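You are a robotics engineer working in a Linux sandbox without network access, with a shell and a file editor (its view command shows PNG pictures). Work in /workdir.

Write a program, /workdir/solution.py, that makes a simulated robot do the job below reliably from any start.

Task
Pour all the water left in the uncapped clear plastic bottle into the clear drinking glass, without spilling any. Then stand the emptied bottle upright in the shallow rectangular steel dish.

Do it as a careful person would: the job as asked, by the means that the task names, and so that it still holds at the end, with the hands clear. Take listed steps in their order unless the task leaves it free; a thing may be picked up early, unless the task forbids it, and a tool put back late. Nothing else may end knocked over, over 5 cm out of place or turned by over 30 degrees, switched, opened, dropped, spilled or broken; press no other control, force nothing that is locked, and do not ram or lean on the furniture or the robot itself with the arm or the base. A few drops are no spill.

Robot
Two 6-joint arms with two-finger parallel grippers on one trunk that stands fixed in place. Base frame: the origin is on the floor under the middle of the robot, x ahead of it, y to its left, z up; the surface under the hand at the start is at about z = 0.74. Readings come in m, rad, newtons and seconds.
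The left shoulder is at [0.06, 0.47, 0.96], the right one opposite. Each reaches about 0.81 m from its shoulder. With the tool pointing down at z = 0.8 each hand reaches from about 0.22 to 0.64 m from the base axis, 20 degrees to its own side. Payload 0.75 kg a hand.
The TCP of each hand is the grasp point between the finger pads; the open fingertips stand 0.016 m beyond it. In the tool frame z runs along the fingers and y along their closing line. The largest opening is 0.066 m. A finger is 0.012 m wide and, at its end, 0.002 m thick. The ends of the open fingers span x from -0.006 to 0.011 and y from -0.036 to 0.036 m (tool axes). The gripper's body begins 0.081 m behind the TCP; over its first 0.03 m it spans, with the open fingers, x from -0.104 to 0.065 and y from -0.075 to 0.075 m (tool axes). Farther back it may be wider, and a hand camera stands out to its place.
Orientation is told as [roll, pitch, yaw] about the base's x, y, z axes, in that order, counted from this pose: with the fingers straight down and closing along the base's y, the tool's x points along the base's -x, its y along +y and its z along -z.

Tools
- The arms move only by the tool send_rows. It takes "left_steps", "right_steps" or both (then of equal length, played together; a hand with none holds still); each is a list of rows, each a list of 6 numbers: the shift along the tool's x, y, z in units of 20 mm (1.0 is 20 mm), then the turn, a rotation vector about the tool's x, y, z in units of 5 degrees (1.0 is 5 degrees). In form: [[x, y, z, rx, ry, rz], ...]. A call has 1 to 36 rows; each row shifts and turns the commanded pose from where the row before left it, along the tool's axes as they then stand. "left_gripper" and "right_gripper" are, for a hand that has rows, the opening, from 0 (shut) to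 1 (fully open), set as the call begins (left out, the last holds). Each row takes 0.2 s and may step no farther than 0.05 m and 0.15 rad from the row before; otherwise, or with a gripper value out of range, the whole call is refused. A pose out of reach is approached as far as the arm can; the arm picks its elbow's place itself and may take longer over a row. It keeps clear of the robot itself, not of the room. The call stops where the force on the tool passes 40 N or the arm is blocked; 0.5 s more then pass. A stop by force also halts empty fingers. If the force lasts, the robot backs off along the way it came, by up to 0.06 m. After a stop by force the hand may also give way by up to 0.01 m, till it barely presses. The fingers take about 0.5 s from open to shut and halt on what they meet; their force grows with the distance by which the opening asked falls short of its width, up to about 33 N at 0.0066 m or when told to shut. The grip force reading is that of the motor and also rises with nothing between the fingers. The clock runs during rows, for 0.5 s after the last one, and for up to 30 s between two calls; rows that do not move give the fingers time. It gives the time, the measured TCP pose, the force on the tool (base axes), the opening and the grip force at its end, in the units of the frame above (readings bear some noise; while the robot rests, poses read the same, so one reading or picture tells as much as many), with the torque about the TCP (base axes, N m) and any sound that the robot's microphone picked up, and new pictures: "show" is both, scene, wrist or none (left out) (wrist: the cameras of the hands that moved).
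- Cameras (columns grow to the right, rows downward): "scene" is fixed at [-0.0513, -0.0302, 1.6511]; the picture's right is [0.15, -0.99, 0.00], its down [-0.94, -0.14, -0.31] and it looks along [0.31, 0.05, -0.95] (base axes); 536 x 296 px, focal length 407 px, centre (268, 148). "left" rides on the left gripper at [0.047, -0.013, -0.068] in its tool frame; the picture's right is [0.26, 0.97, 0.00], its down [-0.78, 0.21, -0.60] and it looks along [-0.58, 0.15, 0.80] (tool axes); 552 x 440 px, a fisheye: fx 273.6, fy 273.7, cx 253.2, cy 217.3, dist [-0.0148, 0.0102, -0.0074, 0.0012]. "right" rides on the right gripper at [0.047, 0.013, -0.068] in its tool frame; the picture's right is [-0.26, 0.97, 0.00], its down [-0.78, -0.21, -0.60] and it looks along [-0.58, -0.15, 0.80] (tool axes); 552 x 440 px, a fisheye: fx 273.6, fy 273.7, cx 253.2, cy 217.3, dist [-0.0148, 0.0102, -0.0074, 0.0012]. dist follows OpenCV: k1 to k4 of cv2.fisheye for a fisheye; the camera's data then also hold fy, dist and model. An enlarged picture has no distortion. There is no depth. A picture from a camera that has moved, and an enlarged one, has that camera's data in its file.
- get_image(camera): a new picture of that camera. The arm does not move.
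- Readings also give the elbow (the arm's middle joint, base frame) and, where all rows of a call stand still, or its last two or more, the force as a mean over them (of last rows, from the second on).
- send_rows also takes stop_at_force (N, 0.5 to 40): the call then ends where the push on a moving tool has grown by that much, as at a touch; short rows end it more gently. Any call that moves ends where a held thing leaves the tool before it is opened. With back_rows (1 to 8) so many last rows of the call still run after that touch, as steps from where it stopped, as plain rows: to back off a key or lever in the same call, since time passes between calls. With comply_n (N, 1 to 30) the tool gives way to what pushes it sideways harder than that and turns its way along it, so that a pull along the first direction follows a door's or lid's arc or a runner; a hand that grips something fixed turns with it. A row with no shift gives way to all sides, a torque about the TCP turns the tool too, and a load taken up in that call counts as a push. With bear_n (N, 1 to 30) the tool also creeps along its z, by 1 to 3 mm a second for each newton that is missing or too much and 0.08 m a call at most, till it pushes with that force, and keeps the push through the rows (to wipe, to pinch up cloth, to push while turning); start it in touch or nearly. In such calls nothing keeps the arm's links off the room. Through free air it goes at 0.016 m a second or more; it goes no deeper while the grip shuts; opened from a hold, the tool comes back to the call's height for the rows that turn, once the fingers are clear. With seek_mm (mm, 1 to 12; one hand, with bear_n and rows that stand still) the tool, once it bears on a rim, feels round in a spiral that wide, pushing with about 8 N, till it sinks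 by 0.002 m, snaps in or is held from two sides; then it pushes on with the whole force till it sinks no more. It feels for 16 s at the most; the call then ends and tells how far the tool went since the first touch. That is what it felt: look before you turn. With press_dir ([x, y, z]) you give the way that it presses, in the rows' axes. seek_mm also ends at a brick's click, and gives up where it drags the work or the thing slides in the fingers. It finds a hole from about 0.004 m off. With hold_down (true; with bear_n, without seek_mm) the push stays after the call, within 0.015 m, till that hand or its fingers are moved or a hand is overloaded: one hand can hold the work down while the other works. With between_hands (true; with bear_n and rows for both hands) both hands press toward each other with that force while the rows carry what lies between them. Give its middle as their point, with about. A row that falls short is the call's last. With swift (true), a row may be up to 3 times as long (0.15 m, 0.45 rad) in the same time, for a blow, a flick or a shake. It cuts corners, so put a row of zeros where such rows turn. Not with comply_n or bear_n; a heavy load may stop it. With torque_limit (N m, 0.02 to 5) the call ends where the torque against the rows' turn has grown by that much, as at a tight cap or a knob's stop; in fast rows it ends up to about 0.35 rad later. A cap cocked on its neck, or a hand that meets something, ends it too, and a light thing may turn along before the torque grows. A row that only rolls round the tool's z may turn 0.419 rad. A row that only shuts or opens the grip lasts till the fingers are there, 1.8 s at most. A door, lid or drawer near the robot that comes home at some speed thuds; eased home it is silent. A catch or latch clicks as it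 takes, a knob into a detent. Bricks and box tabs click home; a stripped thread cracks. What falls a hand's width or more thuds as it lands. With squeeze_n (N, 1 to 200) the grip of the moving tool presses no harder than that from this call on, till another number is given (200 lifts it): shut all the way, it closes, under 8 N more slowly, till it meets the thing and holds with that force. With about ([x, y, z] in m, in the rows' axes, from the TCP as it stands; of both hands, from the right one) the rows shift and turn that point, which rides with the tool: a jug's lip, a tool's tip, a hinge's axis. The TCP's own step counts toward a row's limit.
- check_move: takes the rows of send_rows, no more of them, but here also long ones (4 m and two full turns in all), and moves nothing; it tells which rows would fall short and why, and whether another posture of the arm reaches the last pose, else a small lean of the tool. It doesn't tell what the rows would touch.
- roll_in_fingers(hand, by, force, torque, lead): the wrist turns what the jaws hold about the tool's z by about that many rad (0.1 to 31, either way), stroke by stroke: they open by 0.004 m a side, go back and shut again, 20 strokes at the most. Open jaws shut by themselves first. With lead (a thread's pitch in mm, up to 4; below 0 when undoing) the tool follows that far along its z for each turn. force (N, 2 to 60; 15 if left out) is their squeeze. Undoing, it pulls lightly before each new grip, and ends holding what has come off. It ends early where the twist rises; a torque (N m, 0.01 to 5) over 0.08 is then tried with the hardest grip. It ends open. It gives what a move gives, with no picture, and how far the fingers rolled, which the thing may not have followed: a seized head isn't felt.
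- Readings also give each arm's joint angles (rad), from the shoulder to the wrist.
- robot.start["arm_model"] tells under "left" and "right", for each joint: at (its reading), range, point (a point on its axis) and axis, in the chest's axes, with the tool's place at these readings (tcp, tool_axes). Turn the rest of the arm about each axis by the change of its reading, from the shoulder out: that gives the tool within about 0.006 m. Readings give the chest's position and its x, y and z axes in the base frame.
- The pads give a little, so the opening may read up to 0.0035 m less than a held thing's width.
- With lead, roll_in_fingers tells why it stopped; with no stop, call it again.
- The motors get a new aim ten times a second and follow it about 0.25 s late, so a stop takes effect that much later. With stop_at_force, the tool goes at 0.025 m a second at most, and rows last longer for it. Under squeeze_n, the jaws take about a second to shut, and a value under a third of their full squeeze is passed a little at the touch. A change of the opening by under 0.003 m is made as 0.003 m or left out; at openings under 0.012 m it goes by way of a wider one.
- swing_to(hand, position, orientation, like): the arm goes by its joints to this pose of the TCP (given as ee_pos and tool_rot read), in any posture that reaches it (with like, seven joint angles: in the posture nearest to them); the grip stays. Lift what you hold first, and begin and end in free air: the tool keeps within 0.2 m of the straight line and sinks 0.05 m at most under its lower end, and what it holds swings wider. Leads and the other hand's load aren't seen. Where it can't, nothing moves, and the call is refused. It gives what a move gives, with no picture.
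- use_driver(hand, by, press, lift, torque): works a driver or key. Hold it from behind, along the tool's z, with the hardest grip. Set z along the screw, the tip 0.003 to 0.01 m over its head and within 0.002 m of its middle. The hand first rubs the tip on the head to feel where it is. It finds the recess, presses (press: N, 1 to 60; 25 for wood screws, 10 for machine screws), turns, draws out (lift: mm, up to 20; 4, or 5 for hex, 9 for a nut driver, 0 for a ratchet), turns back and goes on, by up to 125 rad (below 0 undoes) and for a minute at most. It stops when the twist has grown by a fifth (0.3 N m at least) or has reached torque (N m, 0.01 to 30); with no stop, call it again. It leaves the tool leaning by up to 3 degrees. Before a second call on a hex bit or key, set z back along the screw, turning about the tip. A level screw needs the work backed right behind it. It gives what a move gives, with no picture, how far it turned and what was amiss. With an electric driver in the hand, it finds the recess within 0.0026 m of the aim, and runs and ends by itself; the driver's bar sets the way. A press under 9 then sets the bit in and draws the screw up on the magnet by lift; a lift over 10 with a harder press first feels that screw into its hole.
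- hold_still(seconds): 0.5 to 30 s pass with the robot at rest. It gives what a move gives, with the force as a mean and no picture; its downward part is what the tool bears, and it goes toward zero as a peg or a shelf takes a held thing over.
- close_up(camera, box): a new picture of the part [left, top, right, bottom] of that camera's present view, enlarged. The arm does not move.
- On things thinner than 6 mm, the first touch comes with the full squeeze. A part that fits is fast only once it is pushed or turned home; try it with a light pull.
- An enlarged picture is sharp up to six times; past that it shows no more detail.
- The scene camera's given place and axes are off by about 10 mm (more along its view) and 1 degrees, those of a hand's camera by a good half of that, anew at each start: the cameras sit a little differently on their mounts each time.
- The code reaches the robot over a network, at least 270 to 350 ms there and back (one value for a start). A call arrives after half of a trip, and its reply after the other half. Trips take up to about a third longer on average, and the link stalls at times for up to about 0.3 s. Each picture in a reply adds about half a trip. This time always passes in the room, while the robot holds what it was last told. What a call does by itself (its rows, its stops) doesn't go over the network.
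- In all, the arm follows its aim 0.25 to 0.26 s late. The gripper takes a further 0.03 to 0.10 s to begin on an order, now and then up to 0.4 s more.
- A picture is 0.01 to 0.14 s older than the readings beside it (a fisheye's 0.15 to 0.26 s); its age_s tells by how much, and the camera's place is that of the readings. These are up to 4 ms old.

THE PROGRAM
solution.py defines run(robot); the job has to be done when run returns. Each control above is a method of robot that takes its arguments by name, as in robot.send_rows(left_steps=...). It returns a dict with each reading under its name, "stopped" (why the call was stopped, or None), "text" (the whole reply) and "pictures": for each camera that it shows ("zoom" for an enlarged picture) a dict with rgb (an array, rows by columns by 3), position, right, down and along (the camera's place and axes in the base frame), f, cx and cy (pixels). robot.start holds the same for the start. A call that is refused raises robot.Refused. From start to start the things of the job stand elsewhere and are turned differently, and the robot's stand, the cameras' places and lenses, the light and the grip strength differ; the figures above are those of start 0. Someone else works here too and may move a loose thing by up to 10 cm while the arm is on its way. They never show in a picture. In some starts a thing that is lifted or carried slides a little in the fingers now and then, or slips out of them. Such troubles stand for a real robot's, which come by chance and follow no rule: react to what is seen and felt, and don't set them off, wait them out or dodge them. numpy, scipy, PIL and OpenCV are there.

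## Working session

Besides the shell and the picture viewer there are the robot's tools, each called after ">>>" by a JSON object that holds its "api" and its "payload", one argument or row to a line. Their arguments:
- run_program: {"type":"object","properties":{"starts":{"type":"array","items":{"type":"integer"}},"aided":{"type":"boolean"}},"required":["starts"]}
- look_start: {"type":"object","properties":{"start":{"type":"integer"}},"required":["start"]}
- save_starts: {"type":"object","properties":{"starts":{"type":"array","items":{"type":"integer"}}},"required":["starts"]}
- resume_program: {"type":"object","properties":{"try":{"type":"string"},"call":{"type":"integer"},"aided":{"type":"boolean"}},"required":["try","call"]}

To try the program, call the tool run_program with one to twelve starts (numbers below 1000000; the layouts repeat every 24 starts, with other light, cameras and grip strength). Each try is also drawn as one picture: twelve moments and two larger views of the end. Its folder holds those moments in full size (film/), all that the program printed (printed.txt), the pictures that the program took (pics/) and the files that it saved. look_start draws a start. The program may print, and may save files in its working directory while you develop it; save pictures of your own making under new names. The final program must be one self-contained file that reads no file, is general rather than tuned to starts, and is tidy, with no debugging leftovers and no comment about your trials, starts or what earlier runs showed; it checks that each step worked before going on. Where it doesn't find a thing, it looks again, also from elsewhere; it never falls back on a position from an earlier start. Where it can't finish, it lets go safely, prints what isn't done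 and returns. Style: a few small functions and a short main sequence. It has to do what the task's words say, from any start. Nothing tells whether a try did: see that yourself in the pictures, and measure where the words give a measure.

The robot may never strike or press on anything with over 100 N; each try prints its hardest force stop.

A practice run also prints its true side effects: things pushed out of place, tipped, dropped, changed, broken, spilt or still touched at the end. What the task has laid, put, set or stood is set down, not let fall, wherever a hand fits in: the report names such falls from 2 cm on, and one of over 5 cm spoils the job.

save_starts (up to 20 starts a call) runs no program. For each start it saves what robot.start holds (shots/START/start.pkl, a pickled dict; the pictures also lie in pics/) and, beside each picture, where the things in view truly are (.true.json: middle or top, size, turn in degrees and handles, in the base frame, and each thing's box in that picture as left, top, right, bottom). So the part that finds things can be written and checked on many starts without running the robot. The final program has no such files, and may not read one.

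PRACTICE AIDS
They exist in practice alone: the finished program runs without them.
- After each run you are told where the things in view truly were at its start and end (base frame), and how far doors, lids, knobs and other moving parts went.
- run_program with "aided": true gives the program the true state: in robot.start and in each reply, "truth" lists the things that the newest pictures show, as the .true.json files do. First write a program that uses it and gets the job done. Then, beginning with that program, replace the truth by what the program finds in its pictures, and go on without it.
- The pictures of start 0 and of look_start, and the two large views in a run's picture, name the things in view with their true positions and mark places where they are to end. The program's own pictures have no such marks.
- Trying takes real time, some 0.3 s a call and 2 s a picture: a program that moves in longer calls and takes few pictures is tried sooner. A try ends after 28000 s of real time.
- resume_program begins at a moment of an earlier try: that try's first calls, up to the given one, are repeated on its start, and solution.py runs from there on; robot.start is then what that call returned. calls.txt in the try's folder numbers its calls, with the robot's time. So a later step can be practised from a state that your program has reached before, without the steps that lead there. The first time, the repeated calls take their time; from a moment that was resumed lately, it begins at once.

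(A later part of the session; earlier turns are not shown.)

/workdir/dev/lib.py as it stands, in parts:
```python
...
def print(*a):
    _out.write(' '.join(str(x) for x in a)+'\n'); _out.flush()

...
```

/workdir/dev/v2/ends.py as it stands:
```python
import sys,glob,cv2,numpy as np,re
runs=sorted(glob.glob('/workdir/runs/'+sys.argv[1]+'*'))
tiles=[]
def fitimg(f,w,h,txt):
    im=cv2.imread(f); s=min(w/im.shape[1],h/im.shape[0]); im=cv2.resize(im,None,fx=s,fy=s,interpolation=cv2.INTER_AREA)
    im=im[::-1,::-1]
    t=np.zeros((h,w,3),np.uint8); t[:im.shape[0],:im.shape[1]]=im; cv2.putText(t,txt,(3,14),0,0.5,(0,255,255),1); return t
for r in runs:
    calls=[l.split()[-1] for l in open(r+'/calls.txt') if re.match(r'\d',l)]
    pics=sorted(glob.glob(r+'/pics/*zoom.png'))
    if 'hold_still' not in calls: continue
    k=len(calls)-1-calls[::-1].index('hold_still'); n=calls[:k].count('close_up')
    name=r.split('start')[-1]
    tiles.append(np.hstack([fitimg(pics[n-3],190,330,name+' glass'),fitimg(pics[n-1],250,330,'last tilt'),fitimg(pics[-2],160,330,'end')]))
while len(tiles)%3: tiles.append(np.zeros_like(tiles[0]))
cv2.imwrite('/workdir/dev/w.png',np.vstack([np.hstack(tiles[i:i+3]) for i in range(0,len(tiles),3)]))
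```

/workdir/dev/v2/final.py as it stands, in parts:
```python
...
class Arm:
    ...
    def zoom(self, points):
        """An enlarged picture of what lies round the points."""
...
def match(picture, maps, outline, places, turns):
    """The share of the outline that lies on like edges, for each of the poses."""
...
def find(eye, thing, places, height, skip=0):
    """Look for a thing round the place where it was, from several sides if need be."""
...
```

```bash
cd /workdir/runs; for d in 035_*; do echo -n "$d: [$(cat $d/printed.txt)] "; done; echo; cd /workdir/dev/v2; sed -i 's/,330,/,250,/g; s/fitimg(pics\[-2\],160/fitimg(pics[-2],200/; s/fitimg(pics\[n-3\],190/fitimg(pics[n-3],200/' ends.py; python ends.py 035
```

```text
035_start5012: [] 035_start5013: [] 035_start5014: [] 035_start5015: [] 035_start5016: [] 035_start5017: [] 035_start5018: [] 035_start5019: [] 035_start5020: [] 035_start5021: [] 035_start5022: [] 035_start5023: [] 
```

View /workdir/dev/w.png

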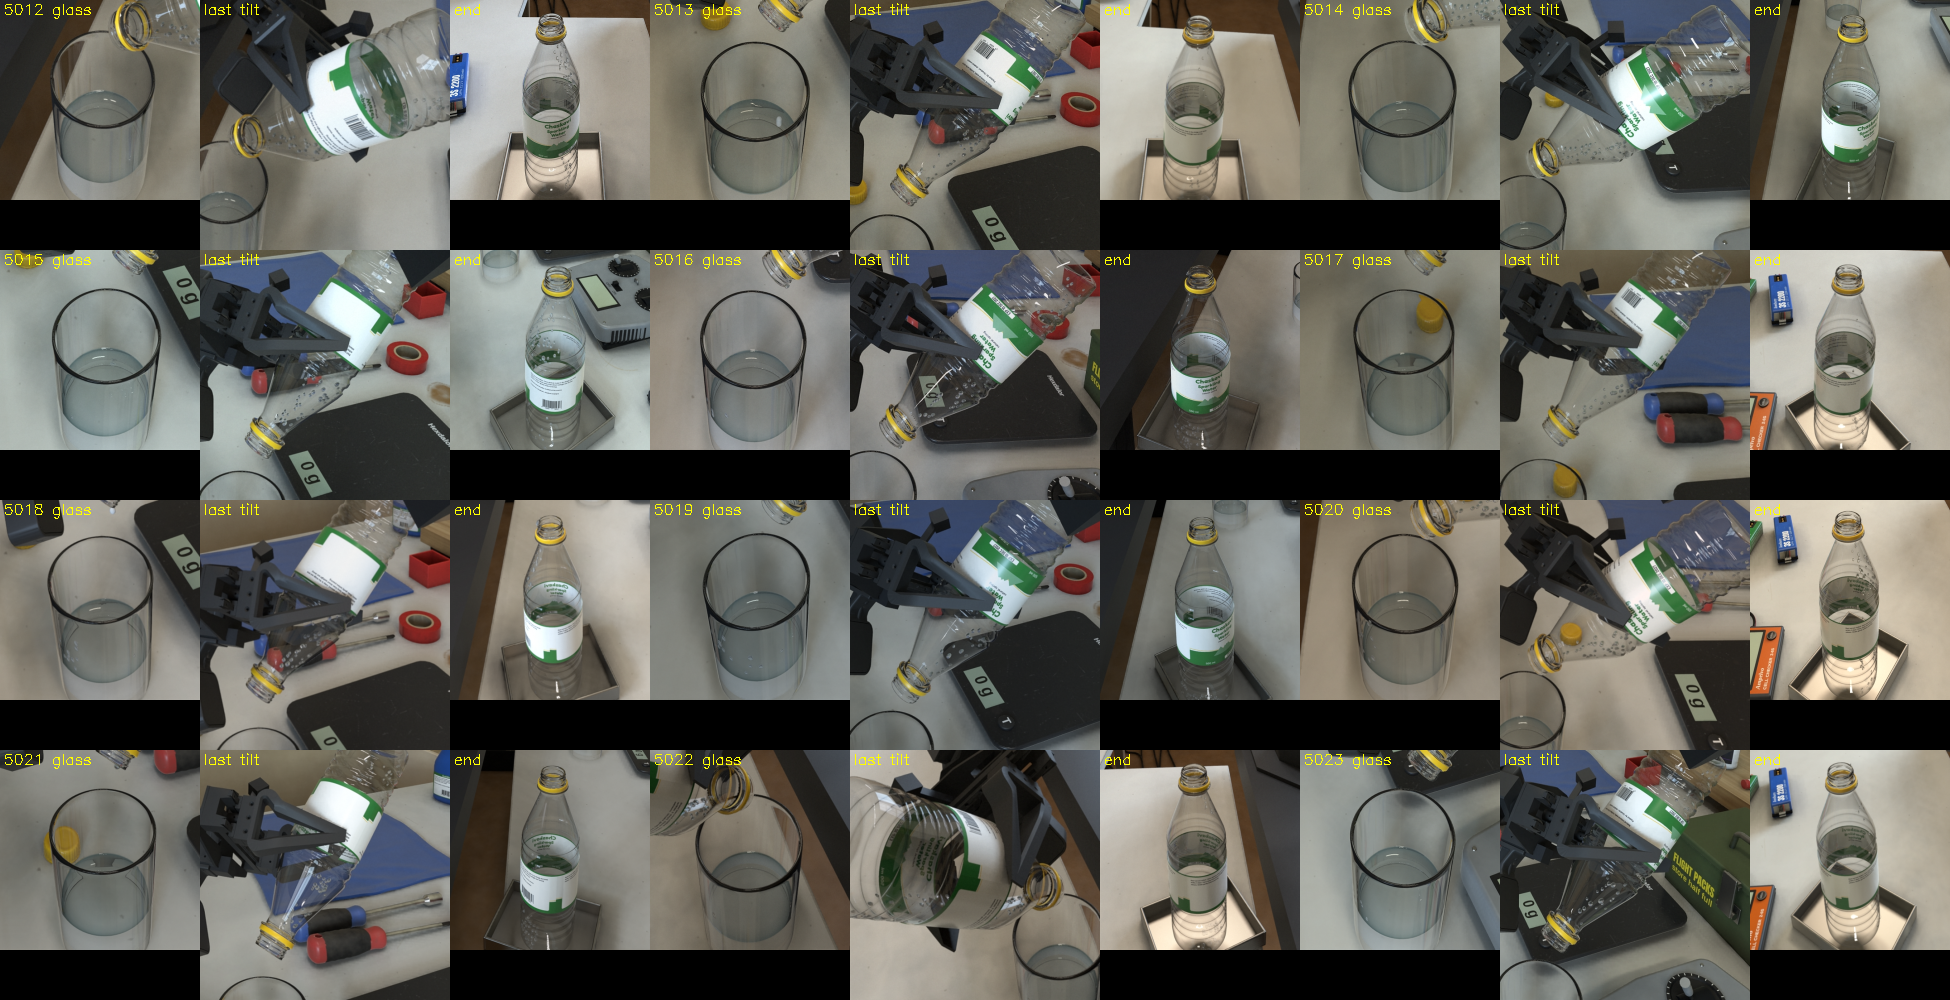

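View /workdir/runs/035_start5012/film.png

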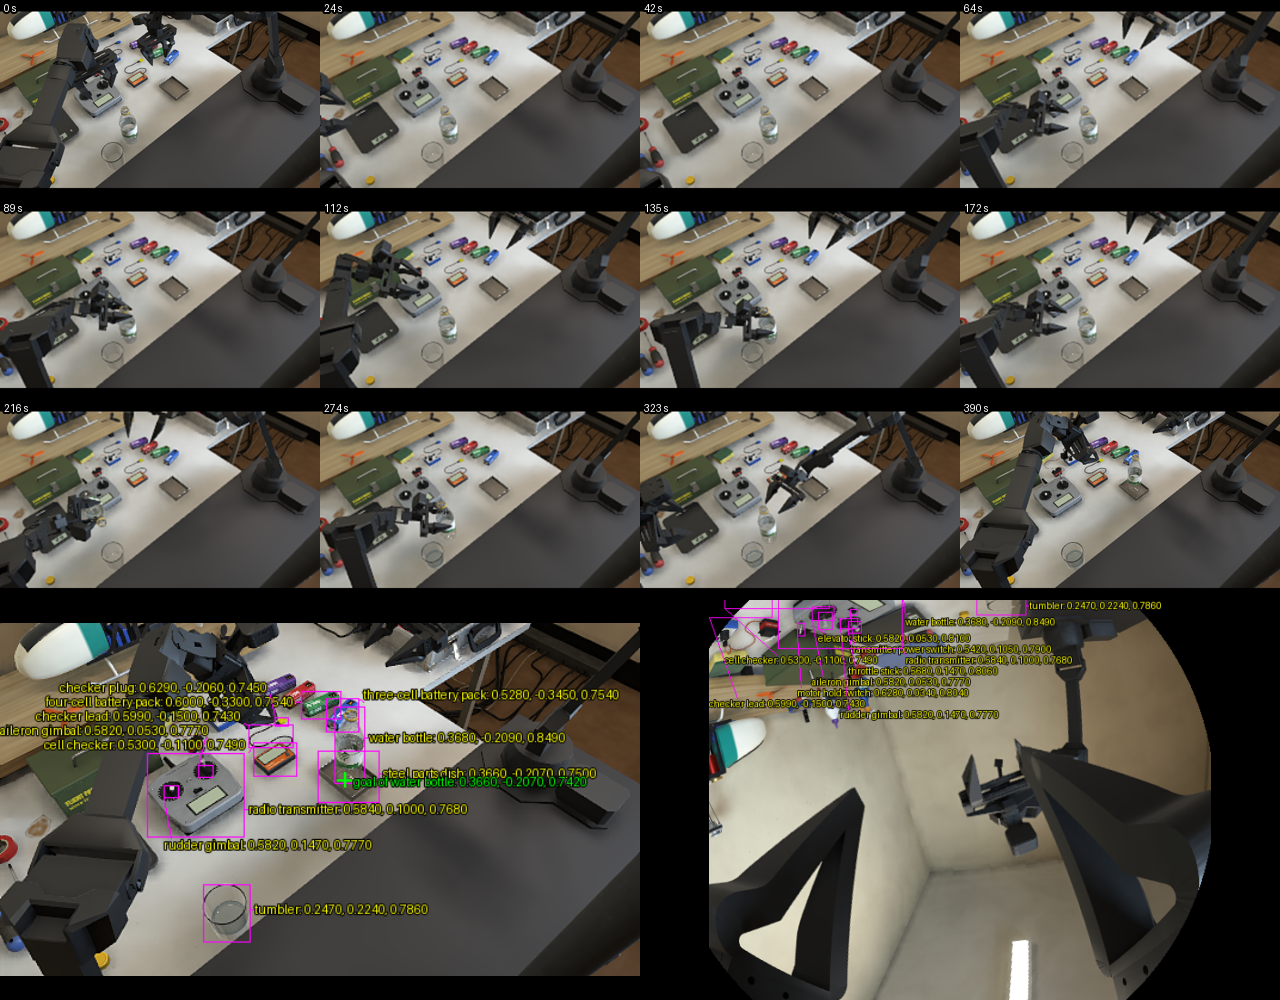

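```bash
cd /workdir/runs; python - <<'E'
import re,glob
for r in sorted(glob.glob('03[45]_*')):
    L=[l.split() for l in open(r+'/calls.txt') if re.match(r'\d',l)]
    s=''.join({'send_rows':'r','close_up':'c','swing_to':'S','hold_still':'H'}.get(l[3],'?') for l in L)
    extra=[' '.join(l) for l in L if len(l)>4]
    print(r[-4:],s[s.find('r')-8:],extra)
E
```

```text
5000 cSSccccSrcrccrccrcrrrrrrrccSrSccrrcccrrcccrrcccrrcccrrcccrrcccHrrSrrrrrrrrrrrrrSScccccSrcrccrccrcrrrrrrccSrSccrcccrcccrrrrcccrrrrccc []
5001 cSSccccSrcrccrccrcrrrrrrccSrSccrrcccrrcccrrcccrrcccrrcccrrrcccHrrSrSccrcccrcccrrcccrrrcccrrrrccc []
5002 cSSccccSrcrccrccrcrrrrrrrccrrrrrrrrSccccSrcrccrccrcrrrrrrrccSrSccrrcccrrcccrrcccrrcccrrcccrrcccHrrSrrSccrcccrcccrrrrrcccrrrrrccc []
5003 cSSccccSrcrccrccrcrrrrrrrccSrSccrrcccrrcccrrcccrrcccrrcccrrcccHrrSrSccrcccrcccrrrcccrrrrrccc []
5004 cSSccccSrcrccrccrcrrrrrrccrrrrrrrrSccccSrcrccrccrcrrrrrrrccSrSccrrcccrrcccrrcccrrcccrrcccrrcccHrrSrrrrrrrrrrrSScccSrcrccrccrcrrrrrrrccSrrSccrcccrcccrcccrrrcccrrrrccc []
5005 cSSccccSrcrccrccrcrrrrrrrccSrSccrrcccrrcccrrcccrrcccrrcccrrcccHrrSrrrrrrrrrrrrrSScccccSrcrccrccrcrrrrrrrccSrrSccrcccrcccrrrrcccrrrrrccc []
5006 cSSccccSrcrccrccrcrrrrrrrccSrSccrrcccrrcccrrcccrrcccrrcccrrcccHrrSrrSccrcccrcccrrcccrcccrrrcccrrrrccc []
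5007 cSSccccSrcrccrccrcrrrrrrrccSrSccrrcccrrcccrrcccrrcccrrcccrrcccrrcccHrrSrSccrcccrcccrrrcccrrrrrccc []
5008 cSSccccSrcrccrccrcrrrrrrrccSrSccrrcccrrcccrrcccrrcccrrcccrrcccHrrSrrSccrcccrcccrrrrrcccrrrrrrccc []
5009 cSSccccSrcrccrccrcrrrrrrccSrSccrrcccrrcccrrcccrrcccrrcccrrcccHrrSrrrrrrrrrrrSScccccSrcrccrccrcrrrrrrccSrSccrrcccrcccrrrcccrrrrccc []
5010 cSSccccSrcrccrccrcrrrrrrrccSrSccrrcccrrcccrrcccrrcccrrcccrrcccrrcccHrrSrrSccrcccrcccrrcccrrrcccrrrrrrccc []
5011 SScccccSrcrccrccrcrrrrrrrccSrSccrrcccrrcccrrcccrrcccrrcccrrcccHrrSrrrrrrrrSSccccSrcrccrccrcrrrrrrrccSrSccrcccrcccrrrrcccrrrrccc []
5012 cSSccccSrcrccrccrcrrrrrrccSrrrrrrrrrrSccccSrcrccrrccrcrrrrrrccrrrrrrrSccccSrcrccrccrcrrrrrrccSrSccrrcccrrcccrrcccrrcccrrcccrrcccHrrSrrrrrrrrrrrrrrSSccccSrcrccrccrcrrrrrrrccSrrrSccrcccrcccrrrrcccrrrrccc []
5013 cSSccccSrcrccrccrcrrrrrrccSrSccrrcccrrcccrrcccrrcccrrcccHrrSrrrrrrrrrrrrrrSScccSrcrccrccrcrrrrrrccSrSccrcccrcccrrrrcccrrrrccc []
5014 cSSccccSrcrccrccrcrrrrrrrccSrSccrrcccrrcccrrcccrrcccrrcccrrcccHrrSrSccrcccrcccrcccrrrcccrrrrrrccc []
5015 cSSccccSrcrccrccrcrrrrrrrccSrSccrrcccrrcccrrcccrrcccrrcccrrcccHrrSrSccSrrSccrcccrcccrrrrcccrrrrccc []
5016 cSSccccSrcrccrccrcrrrrrrrccSrSccrrcccrrrcccrrcccrrcccrrcccrrcccHrrrSrSccrcccrcccrrrrcccrrrrrrccc []
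5017 cSSccccSrcrccrccrcrrrrrrccSrSccrrcccrrcccrrcccrrcccrrcccrrcccHrrSrrrrrrrrrrrSScccccSrcrccrccrcrrrrrrrccSrSccrcccrcccrrrrcccrrrrccc []
5018 cSSccccSrcrccrccrcrrrrrrrccSrSccrrcccrrcccrrcccrrcccrrrcccrrcccHrrSrSccrcccrcccrrrrcccrrrrrccc []
5019 cSSccccSrcrccrccrcrrrrrrccSrSccrrcccrrcccrrcccrrcccrrcccrrcccrrcccHrrrSrSccrcccrcccrrrcccrrrrrccc []
5020 cSSccccSrcrccrccrcrrrrrrrccSrSccrrcccrrcccrrcccrrcccrrcccrrcccHrrSrrrrrrrrrrrSScccccSrcrccrccrcrrrrrrccSrSccrcccrcccrrrcccrrrrccc []
5021 cSSccccSrcrccrccrcrrrrrrccSrSccrrcccrrcccrrcccrrcccrrcccHrrSrrSccrcccrcccrrrcccrrrrrccc []
5022 cSSccccSrcrccrccrcrrrrrrrccSrrSccrrcccrrcccrrcccrrcccrrrccccrrcccHrrSrSccrcccrcccrcccrrrrcccrrrrccc []
5023 cSSccccSrcrccrccrcrrrrrrrccSrSccrrcccrrcccrrcccrrcccrrcccrrcccHrrSrrrrrrrrrrrrrrSScccccSrcrccrccrcrrrrrrrccSrrSccrcccrcccrrrrcccrrrrrccc []
```

```bash
cd /workdir/dev/v2; cat > lifts.py <<'E'
import sys,glob,cv2,numpy as np,re
rows=[]
for r in sys.argv[1:]:
    r='/workdir/runs/'+r
    L=[l.split() for l in open(r+'/calls.txt') if re.match(r'\d',l)]
    s=''.join({'send_rows':'r','close_up':'c','swing_to':'S','hold_still':'H'}.get(l[3],'?') for l in L)
    pics=sorted(glob.glob(r+'/pics/*zoom.png')); tiles=[]
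    for m in re.finditer(r'rccrc(r{5,8})cc',s[:s.find('H')]):
        a=s[:m.start(1)].count('c')-1
        for k,t in ((a,'before'),(a+1,'lifted')):
            im=cv2.imread(pics[k])[::-1,::-1]; im=cv2.resize(im,(300,300),interpolation=cv2.INTER_AREA); cv2.putText(im,f'{r[-4:]} {t} {L[m.start(1)][1]}s',(3,14),0,0.5,(0,255,255),1); tiles.append(im)
    while len(tiles)<6: tiles.append(np.zeros((300,300,3),np.uint8))
    rows.append(np.hstack(tiles[:6]))
cv2.imwrite('/workdir/dev/w.png',np.vstack(rows))
E
python lifts.py 034_start5002 034_start5004 035_start5012
```

```text
(no output)
```

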